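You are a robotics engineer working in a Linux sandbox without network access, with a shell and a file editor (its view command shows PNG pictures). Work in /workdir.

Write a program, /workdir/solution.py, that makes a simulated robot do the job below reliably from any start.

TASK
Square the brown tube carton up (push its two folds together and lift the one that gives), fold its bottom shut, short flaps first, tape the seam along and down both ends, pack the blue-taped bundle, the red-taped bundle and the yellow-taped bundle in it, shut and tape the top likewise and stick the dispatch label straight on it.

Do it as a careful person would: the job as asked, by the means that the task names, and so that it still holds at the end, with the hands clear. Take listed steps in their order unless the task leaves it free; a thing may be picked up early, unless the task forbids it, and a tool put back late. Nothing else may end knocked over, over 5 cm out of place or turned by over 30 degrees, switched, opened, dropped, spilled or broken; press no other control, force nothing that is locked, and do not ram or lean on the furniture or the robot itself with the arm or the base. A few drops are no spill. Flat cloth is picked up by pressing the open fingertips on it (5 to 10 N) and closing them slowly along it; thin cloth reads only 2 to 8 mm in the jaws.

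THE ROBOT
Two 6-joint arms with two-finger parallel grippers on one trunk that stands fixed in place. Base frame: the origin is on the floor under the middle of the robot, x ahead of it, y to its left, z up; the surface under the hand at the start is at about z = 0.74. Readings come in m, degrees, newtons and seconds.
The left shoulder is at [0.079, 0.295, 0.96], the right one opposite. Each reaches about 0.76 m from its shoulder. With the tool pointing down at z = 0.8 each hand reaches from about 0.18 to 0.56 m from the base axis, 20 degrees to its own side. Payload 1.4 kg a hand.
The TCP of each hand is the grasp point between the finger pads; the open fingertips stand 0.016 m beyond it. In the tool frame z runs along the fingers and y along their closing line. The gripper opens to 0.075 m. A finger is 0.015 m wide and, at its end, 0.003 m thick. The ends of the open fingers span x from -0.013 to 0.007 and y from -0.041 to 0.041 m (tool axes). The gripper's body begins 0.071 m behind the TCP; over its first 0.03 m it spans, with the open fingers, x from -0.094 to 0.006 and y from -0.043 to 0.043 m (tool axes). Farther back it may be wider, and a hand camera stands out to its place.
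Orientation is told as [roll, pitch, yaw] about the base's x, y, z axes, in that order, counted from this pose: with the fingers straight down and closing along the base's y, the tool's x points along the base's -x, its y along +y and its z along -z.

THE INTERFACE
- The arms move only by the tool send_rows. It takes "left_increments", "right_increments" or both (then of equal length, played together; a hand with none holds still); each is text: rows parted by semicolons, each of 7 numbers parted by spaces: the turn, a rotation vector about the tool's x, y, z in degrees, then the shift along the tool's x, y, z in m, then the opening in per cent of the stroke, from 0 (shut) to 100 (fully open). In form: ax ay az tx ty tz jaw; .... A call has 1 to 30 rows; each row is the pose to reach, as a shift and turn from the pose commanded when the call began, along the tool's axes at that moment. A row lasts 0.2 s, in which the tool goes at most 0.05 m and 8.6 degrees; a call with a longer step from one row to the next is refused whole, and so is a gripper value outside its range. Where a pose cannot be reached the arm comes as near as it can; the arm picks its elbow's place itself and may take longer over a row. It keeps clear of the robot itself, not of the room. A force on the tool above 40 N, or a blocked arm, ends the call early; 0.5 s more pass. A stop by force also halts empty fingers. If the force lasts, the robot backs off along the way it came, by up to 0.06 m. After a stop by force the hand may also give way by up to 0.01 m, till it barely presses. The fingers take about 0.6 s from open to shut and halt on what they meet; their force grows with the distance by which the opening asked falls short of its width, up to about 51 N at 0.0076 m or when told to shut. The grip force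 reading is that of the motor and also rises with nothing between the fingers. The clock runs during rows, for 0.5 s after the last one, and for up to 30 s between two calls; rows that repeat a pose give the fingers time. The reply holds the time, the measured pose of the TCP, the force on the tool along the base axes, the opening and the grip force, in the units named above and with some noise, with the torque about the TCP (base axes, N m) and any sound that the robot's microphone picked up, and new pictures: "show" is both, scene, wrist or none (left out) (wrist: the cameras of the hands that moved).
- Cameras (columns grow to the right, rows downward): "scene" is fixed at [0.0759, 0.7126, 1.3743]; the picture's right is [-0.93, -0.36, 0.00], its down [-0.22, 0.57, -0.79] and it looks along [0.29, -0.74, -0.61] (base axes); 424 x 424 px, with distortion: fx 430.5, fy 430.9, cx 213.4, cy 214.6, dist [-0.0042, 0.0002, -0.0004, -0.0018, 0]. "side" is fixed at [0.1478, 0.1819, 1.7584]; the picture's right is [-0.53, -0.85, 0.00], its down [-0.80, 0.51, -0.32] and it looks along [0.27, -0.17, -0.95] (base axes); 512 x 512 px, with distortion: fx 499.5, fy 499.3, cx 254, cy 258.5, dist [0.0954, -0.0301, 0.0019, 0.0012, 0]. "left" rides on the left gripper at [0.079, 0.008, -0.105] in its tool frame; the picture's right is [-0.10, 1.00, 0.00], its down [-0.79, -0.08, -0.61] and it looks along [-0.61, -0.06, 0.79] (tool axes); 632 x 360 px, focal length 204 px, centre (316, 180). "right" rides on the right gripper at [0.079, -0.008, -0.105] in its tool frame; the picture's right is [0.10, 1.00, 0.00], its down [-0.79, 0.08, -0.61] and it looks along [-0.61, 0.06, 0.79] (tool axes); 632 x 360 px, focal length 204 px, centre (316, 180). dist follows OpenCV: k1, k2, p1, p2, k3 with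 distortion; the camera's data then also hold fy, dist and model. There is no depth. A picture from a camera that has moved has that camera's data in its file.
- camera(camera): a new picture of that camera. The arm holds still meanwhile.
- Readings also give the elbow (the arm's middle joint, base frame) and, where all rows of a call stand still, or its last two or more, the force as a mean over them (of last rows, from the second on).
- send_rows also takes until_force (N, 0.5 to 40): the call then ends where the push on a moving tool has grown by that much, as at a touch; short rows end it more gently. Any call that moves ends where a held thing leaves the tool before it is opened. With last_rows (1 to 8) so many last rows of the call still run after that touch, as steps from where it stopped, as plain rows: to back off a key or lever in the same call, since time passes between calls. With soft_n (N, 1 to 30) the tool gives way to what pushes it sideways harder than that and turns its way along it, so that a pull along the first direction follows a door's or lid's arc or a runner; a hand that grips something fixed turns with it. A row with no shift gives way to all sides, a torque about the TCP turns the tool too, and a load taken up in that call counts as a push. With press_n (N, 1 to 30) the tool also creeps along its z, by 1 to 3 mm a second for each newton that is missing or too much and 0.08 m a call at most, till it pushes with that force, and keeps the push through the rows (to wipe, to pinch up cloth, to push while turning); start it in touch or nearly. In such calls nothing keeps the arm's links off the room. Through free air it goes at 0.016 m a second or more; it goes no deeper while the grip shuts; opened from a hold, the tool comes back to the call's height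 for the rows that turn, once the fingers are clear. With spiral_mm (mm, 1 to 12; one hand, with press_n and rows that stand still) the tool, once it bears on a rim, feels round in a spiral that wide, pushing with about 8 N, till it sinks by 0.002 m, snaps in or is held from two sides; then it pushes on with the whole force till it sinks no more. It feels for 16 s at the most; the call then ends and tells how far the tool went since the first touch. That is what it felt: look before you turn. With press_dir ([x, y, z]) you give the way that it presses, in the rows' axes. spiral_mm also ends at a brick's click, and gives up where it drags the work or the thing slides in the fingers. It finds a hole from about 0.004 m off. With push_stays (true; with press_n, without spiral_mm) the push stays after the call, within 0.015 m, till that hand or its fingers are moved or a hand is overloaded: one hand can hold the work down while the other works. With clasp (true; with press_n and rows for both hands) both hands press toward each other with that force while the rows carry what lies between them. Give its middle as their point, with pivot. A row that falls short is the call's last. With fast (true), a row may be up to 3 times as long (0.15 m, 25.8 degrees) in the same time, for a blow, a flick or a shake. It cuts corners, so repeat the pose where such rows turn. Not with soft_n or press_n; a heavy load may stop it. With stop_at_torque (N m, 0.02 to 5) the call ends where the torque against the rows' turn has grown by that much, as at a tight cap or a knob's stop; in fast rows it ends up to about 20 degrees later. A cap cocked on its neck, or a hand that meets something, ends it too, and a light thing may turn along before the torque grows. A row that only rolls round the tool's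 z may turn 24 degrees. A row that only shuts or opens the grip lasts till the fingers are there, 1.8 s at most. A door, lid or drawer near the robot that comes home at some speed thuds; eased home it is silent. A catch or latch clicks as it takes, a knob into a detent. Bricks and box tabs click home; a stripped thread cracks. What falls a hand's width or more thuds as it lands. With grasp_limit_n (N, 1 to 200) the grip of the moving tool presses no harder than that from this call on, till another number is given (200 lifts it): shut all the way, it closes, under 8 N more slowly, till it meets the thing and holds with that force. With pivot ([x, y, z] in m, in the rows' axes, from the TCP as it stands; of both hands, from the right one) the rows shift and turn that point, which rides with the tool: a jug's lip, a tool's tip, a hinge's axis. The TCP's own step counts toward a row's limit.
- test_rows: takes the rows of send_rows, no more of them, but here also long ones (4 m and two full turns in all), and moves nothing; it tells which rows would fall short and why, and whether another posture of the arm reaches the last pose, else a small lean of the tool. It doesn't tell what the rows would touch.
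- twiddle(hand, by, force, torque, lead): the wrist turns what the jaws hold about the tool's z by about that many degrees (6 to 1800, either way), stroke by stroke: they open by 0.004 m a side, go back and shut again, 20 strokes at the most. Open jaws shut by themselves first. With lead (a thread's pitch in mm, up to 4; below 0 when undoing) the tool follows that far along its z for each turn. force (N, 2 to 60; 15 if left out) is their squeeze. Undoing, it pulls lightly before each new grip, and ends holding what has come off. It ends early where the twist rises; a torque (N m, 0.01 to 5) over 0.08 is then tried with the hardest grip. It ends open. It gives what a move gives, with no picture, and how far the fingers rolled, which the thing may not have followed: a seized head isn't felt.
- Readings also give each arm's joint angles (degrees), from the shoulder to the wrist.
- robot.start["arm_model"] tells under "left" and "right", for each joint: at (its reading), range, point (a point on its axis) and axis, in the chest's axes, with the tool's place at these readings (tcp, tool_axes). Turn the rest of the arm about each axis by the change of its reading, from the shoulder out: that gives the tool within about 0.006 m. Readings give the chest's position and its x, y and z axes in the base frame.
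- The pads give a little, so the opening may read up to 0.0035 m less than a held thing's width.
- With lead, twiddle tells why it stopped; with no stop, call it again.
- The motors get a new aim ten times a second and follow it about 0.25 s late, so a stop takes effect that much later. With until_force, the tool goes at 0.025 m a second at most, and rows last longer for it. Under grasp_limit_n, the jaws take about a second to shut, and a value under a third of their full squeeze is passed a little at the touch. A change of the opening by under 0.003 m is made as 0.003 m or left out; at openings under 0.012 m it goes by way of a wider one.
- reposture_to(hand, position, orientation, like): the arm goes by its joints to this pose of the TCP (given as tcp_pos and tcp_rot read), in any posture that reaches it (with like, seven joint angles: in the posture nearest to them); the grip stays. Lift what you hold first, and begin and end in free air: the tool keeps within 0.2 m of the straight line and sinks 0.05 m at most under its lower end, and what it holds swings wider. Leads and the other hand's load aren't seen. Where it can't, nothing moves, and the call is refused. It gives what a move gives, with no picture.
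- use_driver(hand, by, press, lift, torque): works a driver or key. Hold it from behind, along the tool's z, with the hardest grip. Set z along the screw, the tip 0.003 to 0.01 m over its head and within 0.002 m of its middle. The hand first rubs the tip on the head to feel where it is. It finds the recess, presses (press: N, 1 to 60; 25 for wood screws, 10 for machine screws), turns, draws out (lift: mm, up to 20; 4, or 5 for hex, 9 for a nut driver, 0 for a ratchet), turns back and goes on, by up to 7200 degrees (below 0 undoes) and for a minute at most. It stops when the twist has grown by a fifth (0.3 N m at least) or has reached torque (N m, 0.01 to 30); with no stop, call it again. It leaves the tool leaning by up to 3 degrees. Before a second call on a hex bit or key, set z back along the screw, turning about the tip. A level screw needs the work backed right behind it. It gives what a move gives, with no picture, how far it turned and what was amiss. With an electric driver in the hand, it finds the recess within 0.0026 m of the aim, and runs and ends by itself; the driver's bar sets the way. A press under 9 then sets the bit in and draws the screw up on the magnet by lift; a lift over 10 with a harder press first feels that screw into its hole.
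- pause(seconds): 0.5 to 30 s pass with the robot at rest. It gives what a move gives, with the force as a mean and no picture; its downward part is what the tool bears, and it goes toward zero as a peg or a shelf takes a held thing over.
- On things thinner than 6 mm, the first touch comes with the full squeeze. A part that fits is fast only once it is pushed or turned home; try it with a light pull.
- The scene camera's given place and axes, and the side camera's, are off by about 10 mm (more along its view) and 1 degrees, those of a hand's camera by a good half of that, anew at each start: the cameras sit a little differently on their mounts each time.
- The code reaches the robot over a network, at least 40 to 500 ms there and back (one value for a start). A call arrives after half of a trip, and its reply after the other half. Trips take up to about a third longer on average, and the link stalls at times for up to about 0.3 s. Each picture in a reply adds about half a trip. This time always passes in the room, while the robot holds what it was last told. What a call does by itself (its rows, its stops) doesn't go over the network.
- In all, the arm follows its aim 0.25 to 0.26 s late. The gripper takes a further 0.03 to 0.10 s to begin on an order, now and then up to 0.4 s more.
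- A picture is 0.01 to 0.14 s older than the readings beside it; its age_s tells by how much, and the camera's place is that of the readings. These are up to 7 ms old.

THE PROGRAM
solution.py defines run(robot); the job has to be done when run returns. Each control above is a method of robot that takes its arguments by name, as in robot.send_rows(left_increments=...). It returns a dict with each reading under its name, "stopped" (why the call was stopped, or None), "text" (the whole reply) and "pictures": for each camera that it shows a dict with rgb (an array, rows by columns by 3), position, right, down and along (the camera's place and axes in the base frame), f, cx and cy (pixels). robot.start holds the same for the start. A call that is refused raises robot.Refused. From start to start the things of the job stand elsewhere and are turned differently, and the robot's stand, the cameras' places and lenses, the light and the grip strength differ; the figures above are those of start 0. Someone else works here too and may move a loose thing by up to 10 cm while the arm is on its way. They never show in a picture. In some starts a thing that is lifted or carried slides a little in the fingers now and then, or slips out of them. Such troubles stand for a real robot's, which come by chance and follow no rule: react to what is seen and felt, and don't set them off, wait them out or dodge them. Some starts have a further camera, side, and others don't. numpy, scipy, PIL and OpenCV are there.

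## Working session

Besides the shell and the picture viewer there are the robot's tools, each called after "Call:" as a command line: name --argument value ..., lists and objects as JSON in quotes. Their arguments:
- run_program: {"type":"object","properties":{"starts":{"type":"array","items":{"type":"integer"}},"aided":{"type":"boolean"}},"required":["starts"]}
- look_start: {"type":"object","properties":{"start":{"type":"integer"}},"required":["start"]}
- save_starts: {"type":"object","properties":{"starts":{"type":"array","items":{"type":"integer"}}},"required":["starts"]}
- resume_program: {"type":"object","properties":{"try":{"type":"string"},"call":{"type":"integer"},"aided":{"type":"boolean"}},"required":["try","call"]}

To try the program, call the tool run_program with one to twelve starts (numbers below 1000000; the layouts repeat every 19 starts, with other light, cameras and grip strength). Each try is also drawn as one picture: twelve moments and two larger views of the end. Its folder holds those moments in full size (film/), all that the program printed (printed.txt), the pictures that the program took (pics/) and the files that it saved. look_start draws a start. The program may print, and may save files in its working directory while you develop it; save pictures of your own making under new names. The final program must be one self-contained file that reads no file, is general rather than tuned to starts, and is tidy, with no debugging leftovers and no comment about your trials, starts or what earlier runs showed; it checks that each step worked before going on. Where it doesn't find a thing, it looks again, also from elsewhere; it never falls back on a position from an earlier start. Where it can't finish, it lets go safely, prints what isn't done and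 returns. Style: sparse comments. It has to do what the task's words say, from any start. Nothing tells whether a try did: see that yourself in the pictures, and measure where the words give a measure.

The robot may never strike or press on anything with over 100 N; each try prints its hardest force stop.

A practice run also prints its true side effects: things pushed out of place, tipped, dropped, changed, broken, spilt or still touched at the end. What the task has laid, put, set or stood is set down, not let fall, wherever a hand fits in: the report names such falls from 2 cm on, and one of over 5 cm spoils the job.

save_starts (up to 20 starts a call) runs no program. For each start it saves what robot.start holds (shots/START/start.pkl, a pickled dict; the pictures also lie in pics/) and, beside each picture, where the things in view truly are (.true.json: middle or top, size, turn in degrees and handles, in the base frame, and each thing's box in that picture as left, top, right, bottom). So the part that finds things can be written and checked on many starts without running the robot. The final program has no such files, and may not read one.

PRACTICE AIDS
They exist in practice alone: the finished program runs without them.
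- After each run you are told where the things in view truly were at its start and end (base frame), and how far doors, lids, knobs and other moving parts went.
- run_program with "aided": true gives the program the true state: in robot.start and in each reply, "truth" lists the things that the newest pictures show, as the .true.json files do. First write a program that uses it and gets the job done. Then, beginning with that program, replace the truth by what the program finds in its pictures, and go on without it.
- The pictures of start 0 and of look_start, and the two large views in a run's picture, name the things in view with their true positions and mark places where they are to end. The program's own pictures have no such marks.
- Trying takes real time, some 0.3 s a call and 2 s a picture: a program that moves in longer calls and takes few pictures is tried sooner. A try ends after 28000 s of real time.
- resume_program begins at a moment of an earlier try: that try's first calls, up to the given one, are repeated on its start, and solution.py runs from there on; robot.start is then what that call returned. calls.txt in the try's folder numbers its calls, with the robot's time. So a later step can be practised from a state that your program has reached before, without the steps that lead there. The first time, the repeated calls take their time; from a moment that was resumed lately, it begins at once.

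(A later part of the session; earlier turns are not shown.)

View /workdir/v/a.png

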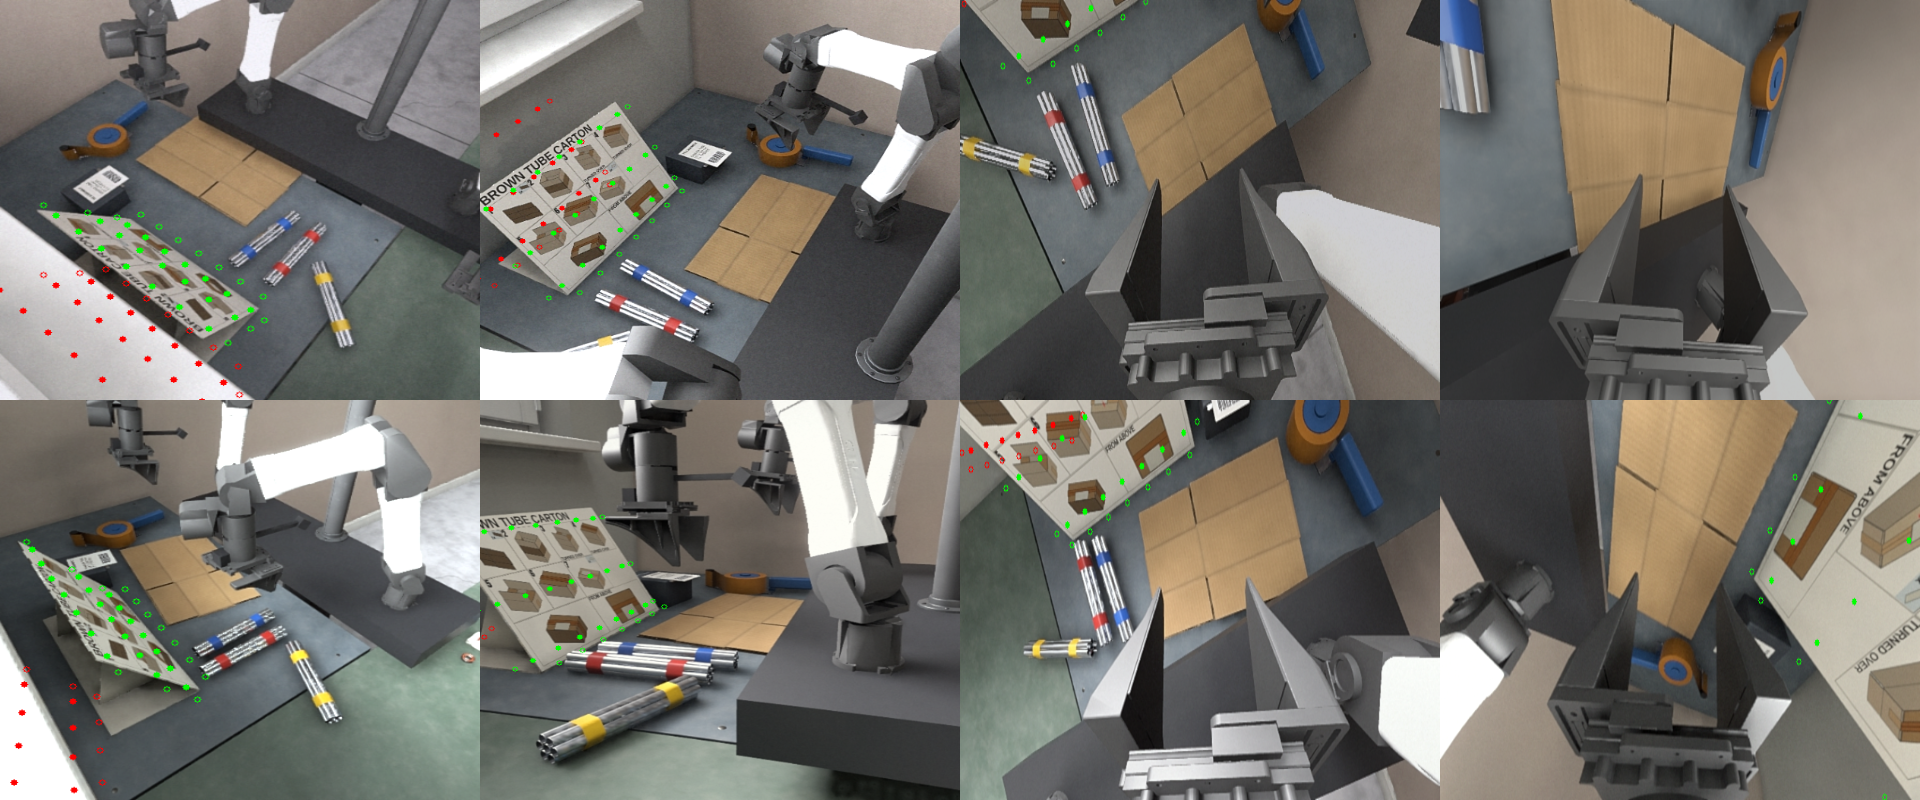

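```bash
cd /workdir && wc -l src/*.py && ls runs | tail -15
```

```text
   197 src/10_geometry.py
   182 src/20_arm.py
   194 src/30_motion.py
   226 src/40_sight.py
   138 src/50_things.py
   232 src/60_looking.py
   326 src/65_planning.py
   277 src/70_opening.py
   464 src/80_closing.py
   261 src/90_packing.py
    16 src/95_run.py
  2513 total
142_start71
143_start5
144_start66
145_start76
145_start78
145_start79
145_start81
145_start83
145_start84
145_start85
145_start86
145_start87
145_start88
145_start89
145_start90
```

```bash
cd /workdir && cat src/80_closing.py
```

```text
# ---------------------------------------------------------------- folding the flaps

FOLDING_SPOTS = dict(x=(0.28, 0.39, 0.58), y=(-0.2, 0.02, 0.25), yaw=(65, 97, 125))
TAPING_SPOTS = dict(x=(0.28, 0.44, 0.62), y=(-0.32, -0.04, 0.25), yaw=(100, 145, 185))


class Folding(Opening):
    @plan(swing=(-20, 0, 20), lean=(66, 72, 76), along=(-0.02, 0, 0.02))
    def creasing(self, carton, k, c):
        hand, R = "left" if k else "right", carton.wall(k).R @ aim(c.swing, c.lean)

        def edge(angle):
            return with_point(EDGE, carton.flap(k, angle) @ vec(0, c.along, FLAP - 0.002), R)

        arm = self.stance(hand, edge(column(0, 0, 40, 80)).moved(z=column(0.04, 0, 0, 0)))
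        ease = least(self.ease(arm), 10 + self.ease(arm, avoid=[*carton.walls(), carton.leaf(1), carton.leaf(3)]))
        return SimpleNamespace(ease=ease, hand=hand, edge=edge, ready={hand: (edge(carton.flaps[k]).moved(z=0.04), 0)})

    def crease(self, k):
        """From across the carton, the fingers' sloping edge bears down on a short flap, which slides inward along it."""
        m = self.prepare(self.creasing, k)
        hand, first = m.hand, self.carton.flaps[k]
        angles = np.linspace(first, 82, 9)
        down = m.edge(angles)
        self.move(0.1, **{hand: m.edge(first).moved(z=0.008)})
        self.move(0.05, **{hand: pushing(hand, down, np.interp(angles - first, (0, 10, 35), (3, 5, 7))[:, None] * down.R[:, 0], EDGE)})
        jammed = norm(self.felt(hand, EDGE)) > 11
        self.move(0.1, **{hand: [m.edge(vec(65, 45, 25)), m.edge(10).moved(z=0.04)]})
        if jammed:
            self.leaning = {1: -3, 3: -3}
            raise Trouble("a short flap has caught on a long one")
        self.bend(**{OTHER[hand]: 52})
        self.review([hand], *self.guesses())

    def bend(self, **angles):
        self.place(self.carton.but(flaps=[angles.get(name, angle) for name, angle in zip(SIDES, self.carton.flaps)]))

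    # ------------------------------------------------------------ the long flaps, pinched

    def pinching(self, carton, k, hand, c, last):
        side, first = 1 if (k == 3) == (hand == "left") else -1, carton.flaps[k]
        astride = np.clip((SPAN[k] + 0.012 - c.along - 0.045 * sin(c.lean)) / 0.008, 0, 1)
        rise = astride * np.maximum(0, 0.037 - 0.045 * cos(c.lean))

        def grip(angle, at=carton.at, off=0.0):
            """Right off, the fingers are past the flap's end or else over its edge."""
            return pinch(carton.but(at=at).flap(k, angle), side * c.along, 0.058 + off * rise, -side, c.lean).along(z=-0.045 * off)

        arm = self.stance(hand, grip(first + column(0, 0, 0.5, 1) * (last - first), off=column(1, 0, 0, 0)), 20)
        ease = self.ease(arm, avoid=[carton.leaf(4 - k)], touch=[*carton.walls(), carton.leaf(0), carton.leaf(2)])
        return SimpleNamespace(ease=ease, k=k, hand=hand, grip=grip, ready={hand: (grip(first, off=1), 40)})

    def roll(self, m, angles, down):
        self.move(0.05, 20, **{m.hand: pushing(m.hand, m.grip(vec(*angles), self.carton.at), -np.reshape(down, (-1, 1)) * UP)})
        if not 0.001 < self.width(m.hand) < 0.008:
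            raise Trouble("the flap is not in the fingers")

    def nip(self, m):
        self.move(0.06, **{m.hand: m.grip(self.carton.flaps[m.k])})
        self.grip(m.hand, 0)
        self.roll(m, [self.carton.flaps[m.k]], 0)

    def leave(self, m, angle):
        self.move(0.05, 20, **{m.hand: m.grip(angle, self.carton.at)})
        self.grip(m.hand, 30)
        self.move(0.08, **{m.hand: m.grip(angle, self.carton.at, 1)})
        self.bend(**{SIDES[m.k]: angle})
        self.review([m.hand], *self.guesses())

    @plan(lean=(40, 74, 95), along=(0.07, 0.088, 0.1), swing=(-8, 0, 18), last=(56, 75, 75))
    def trapping(self, carton, c):
        def across(angle, lean, out=0.0):
            return with_point(LENS, carton.flap(2, angle).moved(z=CARD) @ vec(0.002 + out, -0.015, 0.058), carton.frame.R @ aim(c.swing, lean))

        m = self.pinching(carton, 3, "left", c, c.last)
        m.across, m.away = across, across(90, 46).moved(*np.moveaxis(toward(carton.at, column(0, -0.05), column(0.015, 0.03), column(0.03, 0.1)), -1, 0))
        right = self.stance("right", across(column(40, 70, 100, 100), column(72, 78, 40, 40), column(0.035, 0, 0, 0)))
        m.ease = least(m.ease, 8 + self.ease(self.stance("left", m.grip(column(0, 0, 0, 40))), right), self.ease(self.stance("right", m.away)))
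        m.ready["right"] = (across(carton.flaps[2] - 8, 72, 0.03), 0)
        return m

    def trap(self):
        """The right hand holds both short flaps down, with its tip and its camera, while the left rolls the far flap over them."""
        m = self.prepare(self.trapping)
        self.nip(m)
        angles, leans, forces = np.array([(40, 72, 0), (55, 75, 3), (70, 78, 4), (85, 78, 4), (90, 62, 4), (95, 46, 5), (100, 40, 5)], float).T
        self.move(0.05, 20, right=pushing("right", m.across(angles, leans), -forces[:, None] * self.carton.flap(2, angles).R[..., 0], LENS))
        self.roll(m, np.linspace(self.carton.flaps[3], 40, 5), 7)
        self.move(0.1, right=m.away)
        self.roll(m, (*np.linspace(48, m.c.last, 4), m.c.last, 50, 42), (7, 8, 9, 9, 9, 5, 2.5))
        self.bend(left=86, right=86)
        self.leave(m, 32)

    @plan(lean=(20, 74, 95), along=(0.04, 0.088, 0.1), last=(56, 68, 68))
    def rolling(self, carton, k, hand, c):
        return self.pinching(carton, k, hand, c, c.last)

    def roll_in(self, k, hand):
        m = self.prepare(self.rolling, k, hand)
        self.nip(m)
        self.roll(m, (*np.linspace(self.carton.flaps[k], m.c.last, 8), m.c.last, 50, 40), (6, 8, *[9] * 7, 5, 2))
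        self.leave(m, 30)

    @plan(lean=(-10, 45, 85), along=(-0.02, 0.05, 0.09))
    def spreading(self, carton, k, hand, c):
        m = self.pinching(carton, k, hand, c, -30)
        arm = self.stance(hand, m.grip(carton.flaps[k], off=column(1, 0.5, 0)), 40)
        m.ease = least(m.ease, self.ease(arm, avoid=[carton.leaf(0), carton.leaf(2)]))
        return m

    def spread(self, k, hand):
        """Bends a long flap outward, out of the short flaps' way."""
        m = self.prepare(self.spreading, k, hand)
        self.leaning[k] += 5
        self.nip(m)
        self.roll(m, (0, -10, -20, -30, -30, -15), (3, 5, 7, 7, 7, 3))
        self.leave(m, -5)

    @plan(lean=(10, 74, 95), along=(0.03, 0.088, 0.1))
    def hauling(self, carton, k, hand, goal, c):
        angle = 48 * (carton.flaps[k] > 15)
        m, on_way = self.pinching(carton, k, hand, c, angle), carton.but(at=carton.at.blend(goal, column(0.25, 0.5, 0.75, 1)))
        arms = self.stance(hand, m.grip(angle, on_way.at)), self.stance(hand, m.grip(carton.flaps[k], goal, column(0, 1)), 30)
        m.ease, m.angle = least(m.ease, *map(self.ease, arms), self.room(on_way.bulk(0.06)), 2 * self.support(on_way.bulk()) + 90), angle
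        return m

    def haul(self, k, hand, goal):
        """Takes the carton along by a flap; an open tube would be drawn askew, so it is carried."""
        m = self.prepare(self.hauling, k, hand, goal)
        lifted = not m.angle and not self.carton.sealed
        self.nip(m)
        for _ in range(3):
            at = self.carton.at
            far, turned = at.gap(goal)
            if far < 0.008 and turned < 2.5:
                break
            pull = 5.0 * self.carton.sealed * unit(goal.p - at.p) * min(1.0, far / 0.01) + (1.0 if lifted else -2.5) * UP
            on_way = m.grip(m.angle, at.blend(goal, np.linspace(0, 1, 9))).moved(z=0.015 * lifted)
            self.move(0.06, 20, **{hand: pushing(hand, on_way, pull)})
            self.place(self.carton.but(at=goal))
            self.roll(m, [m.angle], 0 if lifted else 2.5)
            grip, tool, angle = goal.inv() @ m.grip(m.angle, goal), self.tool(hand), self.carton.flaps[k]
            yaw = (tool @ grip.inv()).yaw
            self.place(self.carton.but(at=spot(*(tool.p - rz(yaw) @ grip.p)[:2], yaw)))
            self.bend(**{SIDES[k]: m.angle})
            if not self.inspect([hand], 1.5):
                raise Trouble("the carton has not followed")
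            self.bend(**{SIDES[k]: angle})
        self.leave(m, self.carton.flaps[k])

    def stands_well(self, uses, enough=5, **ranges):
        """Tells whether the open carton's spot suits these uses; if not, hauls it to a better one."""
        eases = {(k, hand): self.best(self.hauling, self.carton, k, hand, self.carton.at).ease for k in (3, 1) for hand in HANDS}
        k, hand = (3, "left") if eases[3, "left"] > 5 else max(eases, key=eases.get)
        return self.well_placed(uses, enough, self.hauling, self.haul, k, hand, **ranges)

    @plan(along=(-0.06, 0, 0.06, 2), left_swing=(-88, 45, 88, 1), right_swing=(-88, 45, 88, 1), left_lean=(15, 40, 70), right_lean=(15, 40, 70))
    def flattening(self, carton, c):
        def tip(hand, share, out=0.0):
            k, along, R = (3, c.along, aim(180 + c.left_swing, c.left_lean)) if hand == "left" else (1, -c.along, aim(180 + c.right_swing, c.right_lean))
            flap = carton.flap(k, carton.flaps[k] + share * (90 - carton.flaps[k]))
            return with_point(TIP, flap @ vec(0.005 + out, along, 0.052), carton.wall(k).R @ R), -flap.R[..., 0]

        arms = [self.stance(hand, tip(hand, column(0, 0, 1), column(0.025, 0, 0))[0]) for hand in HANDS]
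        return SimpleNamespace(ease=self.ease(*arms, touch=carton.boxes()), tip=tip, ready={hand: (tip(hand, 0, 0.025)[0], 0) for hand in HANDS})

    def flatten(self):
        """Pressed right down from both sides at once, the long flaps spring back less far."""
        m = self.prepare(self.flattening)
        shares, forces = column(0, 0.2, 0.4, 0.6, 0.8, 1, 1, 1, 0.7, 0.45, 0.3), column(0, 2.5, 5, 7, 8, 10, 13, 13, 5, 1.5, 0)
        paths = {hand: m.tip(hand, shares) for hand in HANDS}
        self.move(0.05, **{hand: [pushing(hand, pose, forces[..., None] * inward), m.tip(hand, 0.3, 0.035)[0]] for hand, (pose, inward) in paths.items()})
        self.bend(near=50, far=50)
        self.review(HANDS, *self.guesses())

    def folding_uses(self, carton):
        creased = carton.but(at=carton.at.turned(rz(0 if carton.sealed else -5)), flaps=CREASED)
        return [(self.creasing, carton, 2), (self.creasing, carton, 0), (self.trapping, creased)]


# ---------------------------------------------------------------- taping

NOSE = ROLLER + GUN_MIDDLE * UP
GUN_UPRIGHT = np.array([[-1.0, 0, 0], [0, 0, 1], [0, 1, 0]])

# Where the roller's axis is when it touches an end wall or the top, and how far down the ends it goes.
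END, TOP, LOWEST = LENGTH / 2 + CARD + 0.012, CARD / 2 + 0.012, -0.058

# The roller's way: place along the seam, height, the gun's tilt, and the push along and down. It rounds the edges lightly.
ONTO_THE_END = [(-END - 0.015, LOWEST, 75, 0, 0), (-END, LOWEST, 75, 1, 0), (-END, LOWEST, 75, 5.2, 0), (-END, -0.033, 75, 5.2, 0)]
OFF_THE_END = [(-END, -0.033, 75, 1, 0), (-END - 0.015, -0.033, 75, 0, 0)]
UP_THE_END = [(-END, -0.015, 75, 5.2, 0)]
ABOVE_THE_TOP = [(-END, -0.014, 75, 1, 0), (-END, 0.009, 75, 0, 0), (-0.128, TOP + 0.004, 75, 0, 0), (-0.114, TOP + 0.004, 74, 0, 0)]
ONTO_THE_TOP = [(-0.11, TOP, 73, 0, 1), (-0.105, TOP, 73, 0, 7.5), (-0.065, TOP, 72, 0, 7.5), (-0.025, TOP, 70, 0, 7.5)]
ALONG_THE_TOP = [(0.02, TOP, 60, 0, 7.5), (0.06, TOP, 48, 0, 7.5), (0.095, TOP, 38, 0, 7.5)]
OVER_THE_EDGE = [(0.109, TOP, 35, 0, 7), (0.109, TOP, 35, 0, 1), (0.133, TOP + 0.002, 32, 0, 0), (END + 0.008, 0.004, 30, 0, 0), (END + 0.008, -0.012, 30, 0, 0)]
ROUND_THE_EDGE = [(END, -0.012, 30, -1, 0), (END, -0.014, 30, -5.7, 0), (END, -0.026, 30, -5.7, 0)]
DOWN_THE_END = [(END, LOWEST, 30, -5.7, 0)]
CUTTING = [(END, LOWEST, tilt, -5, 0) for tilt in (44, 52, 58, 64)]

# The joints' friction sets the roller this far aside where it turns toward the top or the last end.
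DRIFT = 0.0045

# The left fingers gather the long flaps: their height, their push and their opening. They brace a share of their push against the roller's.
GATHERING = [(0.062, 0, 100), (0.045, 6, 100), (0.035, 9, 75), (0.025, 11, 58), (0.015, 11, 45), (0.008, 11, 35)]
BRACE = 0.13
GUN_SPOTS = dict(x=(0.22, 0.75), y=(-0.65, 0.0), yaw=(-60, 150))
GUN_LEANS = (-18, -9, 0, 10)


def gun_grip(backward, lean, along=-0.061):
    return Pose(vec(along, -0.017, GUN_MIDDLE - 0.006), aim(180 * backward, lean))


class Taping(Folding):
    def gun_room(self, carton, at):
        boxes = GUN.boxes(at)
        clear = [8 + 1000 * carton.bulk(FLAP).distance(box.points((3, 2, 1))).min(-1) for box in boxes]
        return least(*clear, *[self.room(box, [GUN.name]) for box in boxes], self.support(Box(at, (-0.03, -0.04, 0), (0.09, 0.05, 0))))

    @plan(along=(-0.14, -0.075, -0.07, 8), lean=(-10, 10, 50))
    def turning(self, at, goal, c):
        grip, on_way = gun_grip(False, c.lean, c.along), at.blend(goal, column(0, 0, 0.33, 0.66, 1, 1))
        arm = self.stance("right", on_way.moved(z=column(0.05, 0, 0, 0, 0, 0.05)) @ grip, GUN.jaw)
        ease = least(self.ease(arm, avoid=self.boxes["carton"], without=[GUN.name]) + 5, self.gun_room(self.carton, at.blend(goal, column(0.33, 0.66, 1))),
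                     2 * self.stance("right", at @ grip, GUN.jaw).gap(Box(at, (-0.02, -0.043, 0), (0.09, 0.064, 0.056))) - 6)
        return SimpleNamespace(ease=ease, grip=grip, ready={"right": ((at @ grip).moved(z=0.05), GUN.jaw)})

    @plan(lean=(GUN_LEANS[0], 0, GUN_LEANS[-1]))
    def wielding(self, at, later, c):
        grip = gun_grip(True, c.lean)
        arm = self.stance("right", at.moved(z=column(0.08, 0)) @ grip, GUN.jaw)
        ease = least(self.ease(arm, avoid=self.boxes["carton"], without=[GUN.name]), np.interp(c.lean, GUN_LEANS, later))
        return SimpleNamespace(ease=ease, grip=grip, ready={"right": ((at @ grip).moved(z=0.06), GUN.jaw)})

    def turn_gun(self, goal):
        """Draws the gun along the table by its handle."""
        grip = self.grasp(GUN, self.turning, goal).grip
        at = self.at[GUN.name]
        self.hold("right", grip, GUN.balls, GUN.weight / 3)
        self.move(0.05, 20, right=at.blend(goal, np.linspace(0, 1, 5)) @ grip)
        self.hold("right")
        self.exact(0.003, right=goal @ grip)
        self.lay(GUN, goal)

    def gun_spot(self, uses, yaw):
        wished = (*self.at[GUN.name].p[:2], yaw)
        return self.best_spot(uses, **{name: (low, wish, high) for (name, (low, high)), wish in zip(GUN_SPOTS.items(), wished)})

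    def bring_gun(self, goal):
        """Where one draw will not do, it takes two."""
        at = self.at[GUN.name]
        direct = self.best(self.turning, at, goal).ease
        if direct < 0:
            halfway, ease = self.gun_spot(lambda via: [(self.turning, at, via), (self.turning, via, goal)], at.yaw)
            if ease > direct + 3:
                self.turn_gun(halfway)
        self.turn_gun(goal)

    def take_gun(self):
        """Taping needs the hand the other way round on the handle than the gun's place allows, so it is turned first."""
        at, later = self.at[GUN.name], [self.best(self.taping, self.carton, lean=lean).ease for lean in GUN_LEANS]
        ease = self.best(self.wielding, at, later).ease
        if ease < min(6, max(later) - 4):
            goal, better = self.gun_spot(lambda goal: [(self.turning, at, goal), (self.wielding, goal, later)], 65)
            if better < 0:
                goal, better = self.gun_spot(lambda goal: [(self.turning, goal, goal), (self.wielding, goal, later)], 65)
            if max(ease, better) < 0 and not self.cramped:
                self.cramped = True
                raise Trouble("the carton leaves no room for the gun")
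            if better > ease + 4:
                self.bring_gun(goal)
        self.lift(GUN, self.wielding, later)

    @plan(lean=(-12, 0, 12), astride_at=(0.05, 0.06, 0.085), astride_swing=(-25, 0, 25), astride_lean=(30, 40, 72),
          aside_at=(-0.05, 0.01, 0.04), aside_off=(0.02, 0.02, 0.045), aside_swing=(-25, 30, 85), aside_lean=(15, 35, 72))
    def taping(self, carton, c):
        frame, grip = carton.frame, self.grips.get(GUN.name) or gun_grip(True, c.lean)
        usual = self.grips.get(GUN.name) or gun_grip(True, np.mean(c.lean))
        held = np.column_stack([usual.inv() @ GUN.balls[:, :3], GUN.balls[:, 3]])

        def gun(x, z, tilt, y=0.0):
            return frame @ with_point(NOSE, vec(x, y, np.maximum(z, LOWEST + 0.006 * carton.sealed)), ry(-np.asarray(tilt)) @ GUN_UPRIGHT) @ grip

        def astride(z):
            off_middle = FLAP * (sin(carton.flaps[3]) - sin(carton.flaps[1])) / 2 * np.clip(z / 0.045, 0, 1)
            return frame @ with_point(TIP, vec(c.astride_at, off_middle, z), aim(180 + c.astride_swing, c.astride_lean))

        def aside(z, out=0.0):
            return frame @ with_point(TIP, vec(c.aside_at, -np.maximum(c.aside_off, out), z), aim(90 + c.aside_swing, c.aside_lean))

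        def orders_apart(holding, way, slant):
            x, z, tilt, along, down = [column(*values) for values in zip(*way)]
            right = strained("right", solve("right", gun(x, z, tilt))[0], toward(carton.at, along, 0, -down), usual.inv() @ NOSE)
            left = Stance("left", strained("left", solve("left", holding)[0], column(8, 16)[..., None, None] * toward(carton.at, slant, 0, -1)), 35)
            return *Stance("right", right, 29).apart(left), *left.gap(TRUNK[0])

        early = self.stance("right", gun(column(-0.175, -END, -0.122, -0.03), column(0, LOWEST, TOP, TOP), column(75, 75, 72, 70)), 29, held)
        late = self.stance("right", gun(column(-0.03, 0.04, 0.1, END + 0.008, END, END, END + 0.035), column(TOP, TOP, TOP, 0.004, LOWEST, LOWEST, -0.05),
                                        column(70, 55, 35, 30, 30, 57, 57)), 29, held)
        ease = least(self.ease(early, self.stance("left", astride(column(0.09, 0.005, 0.005, 0.03)), 50)),
                     self.ease(late, self.stance("left", aside(column(0.04, 0.04, 0, 0, 0, 0, 0), column(0.085, 0.085, 0, 0, 0, 0, 0)))),
                     *orders_apart(astride(0.005), ONTO_THE_END[-1:] + ONTO_THE_TOP[-1:], 0),
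                     *orders_apart(aside(0), OVER_THE_EDGE[:2] + ROUND_THE_EDGE[1:2] + DOWN_THE_END + CUTTING[1:2], BRACE))
        return SimpleNamespace(ease=ease, gun=gun, astride=astride, aside=aside, roller=grip.inv() @ NOSE,
                               ready={"right": (gun(-0.175, 0, 75), 0), "left": (astride(0.09), 100)})

    @plan(x=(0.3, 0.55, 0.75, 0), y=(-0.55, -0.25, 0.0, 0), yaw=(30, 65, 100, 0), **taping.ranges)
    def cramped_taping(self, carton, c):
        """Taping, together with a spot beside the carton from which to take the gun up."""
        at = spot(c.x, c.y, c.yaw)
        arm = self.stance("right", at.moved(z=column(0.08, 0)) @ gun_grip(True, c.lean), GUN.jaw)
        return SimpleNamespace(ease=least(self.taping(carton, c).ease, self.ease(arm, avoid=carton.boxes(), without=[GUN.name]), self.gun_room(carton, at)))

    def pressed(self, m, way):
        x, z, tilt, along, down = np.array(way, float).T
        y = np.where(np.hypot(along, down) > 2, *self.trim[::-1]) - self.off_seam
        return pushing("right", m.gun(x, z, tilt, y), toward(self.carton.at, self.firmness * along, 0, -down), m.roller)

    def draw(self, m, way, speed=0.035):
        """Leads the roller along a way, steering out its sideways error. Gives the sounds: tape rips as it is laid, and snaps when cut or torn.

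        An uncut strip would drag the carton along, so a stop does not end the way."""
        self.sounds = []
        for k, step in enumerate(way):
            hold = norm(self.felt("left"))
            try:
                self.move(speed, 15, right=self.pressed(m, [step]))
            except Trouble:
                self.stops += 1
                if self.stops > 4 or not self.holds(GUN):
                    raise
                self.settle(*HANDS)
                if hold > 3:
                    self.bear_down("left", max(3, 0.8 * hold), self.pressed(m, way[k:]))
                continue
            error = (self.carton.frame.inv() @ self.tool("right") @ m.roller)[1] + self.off_seam
            self.trim[int(np.hypot(*step[3:]) > 2)] -= np.clip(0.6 * error, -0.006, 0.006)
        return self.sounds

    def sight_gun(self):
        """How far to the side of its reckoned place the left camera, looking along the seam, sees the gun."""
        views, gun, frame = self.views_of_load("right", "left"), self.tool("right") @ self.grips[GUN.name].inv(), self.carton.frame
        roll = adjust(lambda v: GUN.shapes(gun.moved(*v)), np.zeros(3), (0.008,) * 3, views, (14, 7, 4, 3))
        seam = frame.inv() @ self.fit(self.carton, views, 1, (8, 5, 3)).carton.frame @ vec(-END, 0, 0)
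        return np.clip(roll.values @ frame.R[:, 1] - seam[1], -0.012, 0.012) if roll.matched > 12 else 0.0

    def follow(self, m, axis, touched):
        """Takes the carton to be where the roller touches it: it may have slid or tilted, and the reckoning is a little off."""
        error = (self.carton.frame.inv() @ self.tool("right") @ m.roller)[axis] - touched
        self.place(self.carton.but(at=self.carton.at.along(*np.clip(error, (-0.025, 0, -0.012), (0.05, 0, 0.012)) * np.eye(3)[axis])))
        return self.suited(self.taping, self.carton, m.c)

    def straddle(self, step, *given, **paths):
        """A step of the left hand is tried twice: the flaps may slip out from between its fingers, which stops a move but does no harm."""
        try:
            step(*given, **paths)
        except Trouble:
            self.settle(*HANDS)
            step(*given, **paths)

    def tape(self):
        """The left hand holds the long flaps down, then the carton, while the right draws the gun up, along and down."""
        self.take_gun()
        self.lay_tape()

    def start_strip(self, m):
        """The tape takes only where the roller is well in line with the seam."""
        seen = self.off_seam
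        for self.off_seam in (seen, seen + 0.009, seen - 0.009):
            sounds = self.draw(m, ONTO_THE_END[:2]) + self.draw(m, ONTO_THE_END[2:], 0.022)
            if "rip" in sounds:
                return sounds
            self.draw(m, OFF_THE_END)
        self.firmness = min(1.3, self.firmness + 0.1)
        raise Trouble("the tape does not take")

    def lay_tape(self):
        m, hold = self.prepare(self.taping), 14 if self.carton.sealed else 20
        self.check_grip(GUN)
        m = self.suited(self.taping, self.carton, m.c)
        self.off_seam, self.trim, self.stops = self.sight_gun(), np.zeros(2), 0
        for z, down, jaw in GATHERING if min(self.carton.flaps[1::2]) < 78 else [(0.012, 0, 35), (0.003, 5, 35)]:
            self.straddle(self.move, 0.05, jaw={"left": jaw}, left=pushing("left", m.astride(z), -down * UP))
        self.straddle(self.bear_down, "left", hold, self.pressed(m, ONTO_THE_END), toward(self.carton.at, -BRACE))
        foot, up = self.start_strip(m), self.draw(m, UP_THE_END, 0.02)
        m = self.follow(m, 0, -END)
        top = self.draw(m, ABOVE_THE_TOP[:1])
        m = self.follow(m, 0, -END)
        self.straddle(self.bear_down, "left", 12, self.pressed(m, ABOVE_THE_TOP + ONTO_THE_TOP))
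        top += self.draw(m, ABOVE_THE_TOP[1:])
        self.trim -= DRIFT
        top += self.draw(m, ONTO_THE_TOP)
        self.straddle(self.move, 0.1, left=[m.astride(0.01), m.astride(0.035).along(z=-0.012)])
        self.straddle(self.move, 0.15, jaw={"left": 0}, left=m.aside(0.04, 0.085))
        self.place(self.carton.but(flaps=SHUT))
        self.inspect(["left"])
        top += self.draw(self.suited(self.taping, self.carton, m.c), ONTO_THE_TOP[-1:] + ALONG_THE_TOP)
        m = self.follow(m, 2, TOP)
        self.straddle(self.move, 0.1, left=[m.aside(0.025), m.aside(0.008), pushing("left", m.aside(0.002), -4 * UP)])
        self.straddle(self.bear_down, "left", hold, self.pressed(m, OVER_THE_EDGE + ROUND_THE_EDGE + DOWN_THE_END + CUTTING), toward(self.carton.at, BRACE))
        top += self.draw(m, OVER_THE_EDGE)
        self.trim[0] -= DRIFT
        down, tail = self.draw(m, ROUND_THE_EDGE, 0.03), self.draw(m, DOWN_THE_END, 0.02)
        cut = any("snap" in self.draw(m, [step]) for step in CUTTING)
        self.draw(m, [(END, LOWEST, 52, 0, 0), (END + 0.035, LOWEST + 0.01, 57, 0, 0)])
        self.move(0.2, left=[m.aside(0.005), m.aside(0.05)])
        self.place(self.carton.but(at=spot(*self.carton.at.p[:2], self.carton.at.yaw)))
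        laid = [part.count("rip") >= pieces for part, pieces in ((foot + up, 2), (top, 8), (down + tail, 2))]
        self.strip_whole = cut and all(laid) and "snap" not in up + top + down
        self.rest("left")
        self.lay(GUN, self.at[GUN.name])
        self.review(["left"], *self.guesses())
        if not self.taped():
            self.firmness = min(1.3, self.firmness + 0.1)
            raise Trouble("the tape does not run along the seam and down both ends")

    def taped(self):
        return self.strip_whole and min(self.carton.flaps) > 78

    def shut(self):
        left, near, right, far = self.carton.flaps
        if min(left, right) < 70:
            k = 2 if right < 25 else 0 if left < 25 else None
            leaning = [n for n, allowed in self.leaning.items() if self.carton.flaps[n] > allowed]
            if k is not None and leaning and max(near, far) < 25:
                hand = max(HANDS, key=lambda hand: self.best(self.spreading, self.carton, leaning[0], hand).ease)
                if self.stands_well(lambda carton: [(self.spreading, carton, leaning[0], hand)], 0, **FOLDING_SPOTS):
                    self.spread(leaning[0], hand)
            elif k is not None and far < 15:
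                if self.stands_well(lambda carton: [(self.creasing, carton, k)], 0, **FOLDING_SPOTS):
                    self.crease(k)
            elif self.stands_well(lambda carton: [(self.trapping, carton)], 2, **FOLDING_SPOTS):
                self.trap()
        elif min(near, far) < 15:
            k = 1 if near < far else 3
            hand = max(HANDS, key=lambda hand: self.best(self.rolling, self.carton, k, hand).ease)
            if self.stands_well(lambda carton: [(self.rolling, carton, k, hand)], 2, **FOLDING_SPOTS):
                self.roll_in(k, hand)
        elif self.stands_well(lambda carton: [(self.cramped_taping if self.cramped else self.taping, carton), (self.flattening, carton)], 5, **TAPING_SPOTS):
            self.flatten() if sin(near) + sin(far) < 1.38 else self.tape()

    def folding_spot(self, lying, hand, *more):
        def uses(at):
            upright = Carton(at, 90, OPEN, lying.sealed)
            return [*self.folding_uses(upright), (self.standing, lying, hand, at), *[(method, upright) for method in more]]

        return self.best_spot(uses, **FOLDING_SPOTS)

    def raise_up(self, *more):
        if self.carton.corner < 68:
            return self.open_up()
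        hand = "right" if self.best(self.grasping, self.carton, "right").ease > 5 else max(HANDS, key=lambda hand: self.best(self.grasping, self.carton, hand).ease)
        self.stand(hand, self.folding_spot(self.carton, hand, *more)[0])

    def stand_up(self, *more):
        self.persist(lambda: not isinstance(self.carton, Lying), lambda: self.raise_up(*more))

    def close(self):
        self.strip_whole, self.cramped, self.firmness = False, False, 1.1 if self.carton.sealed else 1.0
        self.leaning = dict.fromkeys((1, 3), 6.5 if self.carton.sealed else 3.4)
        self.persist(self.taped, self.shut, 8)
```

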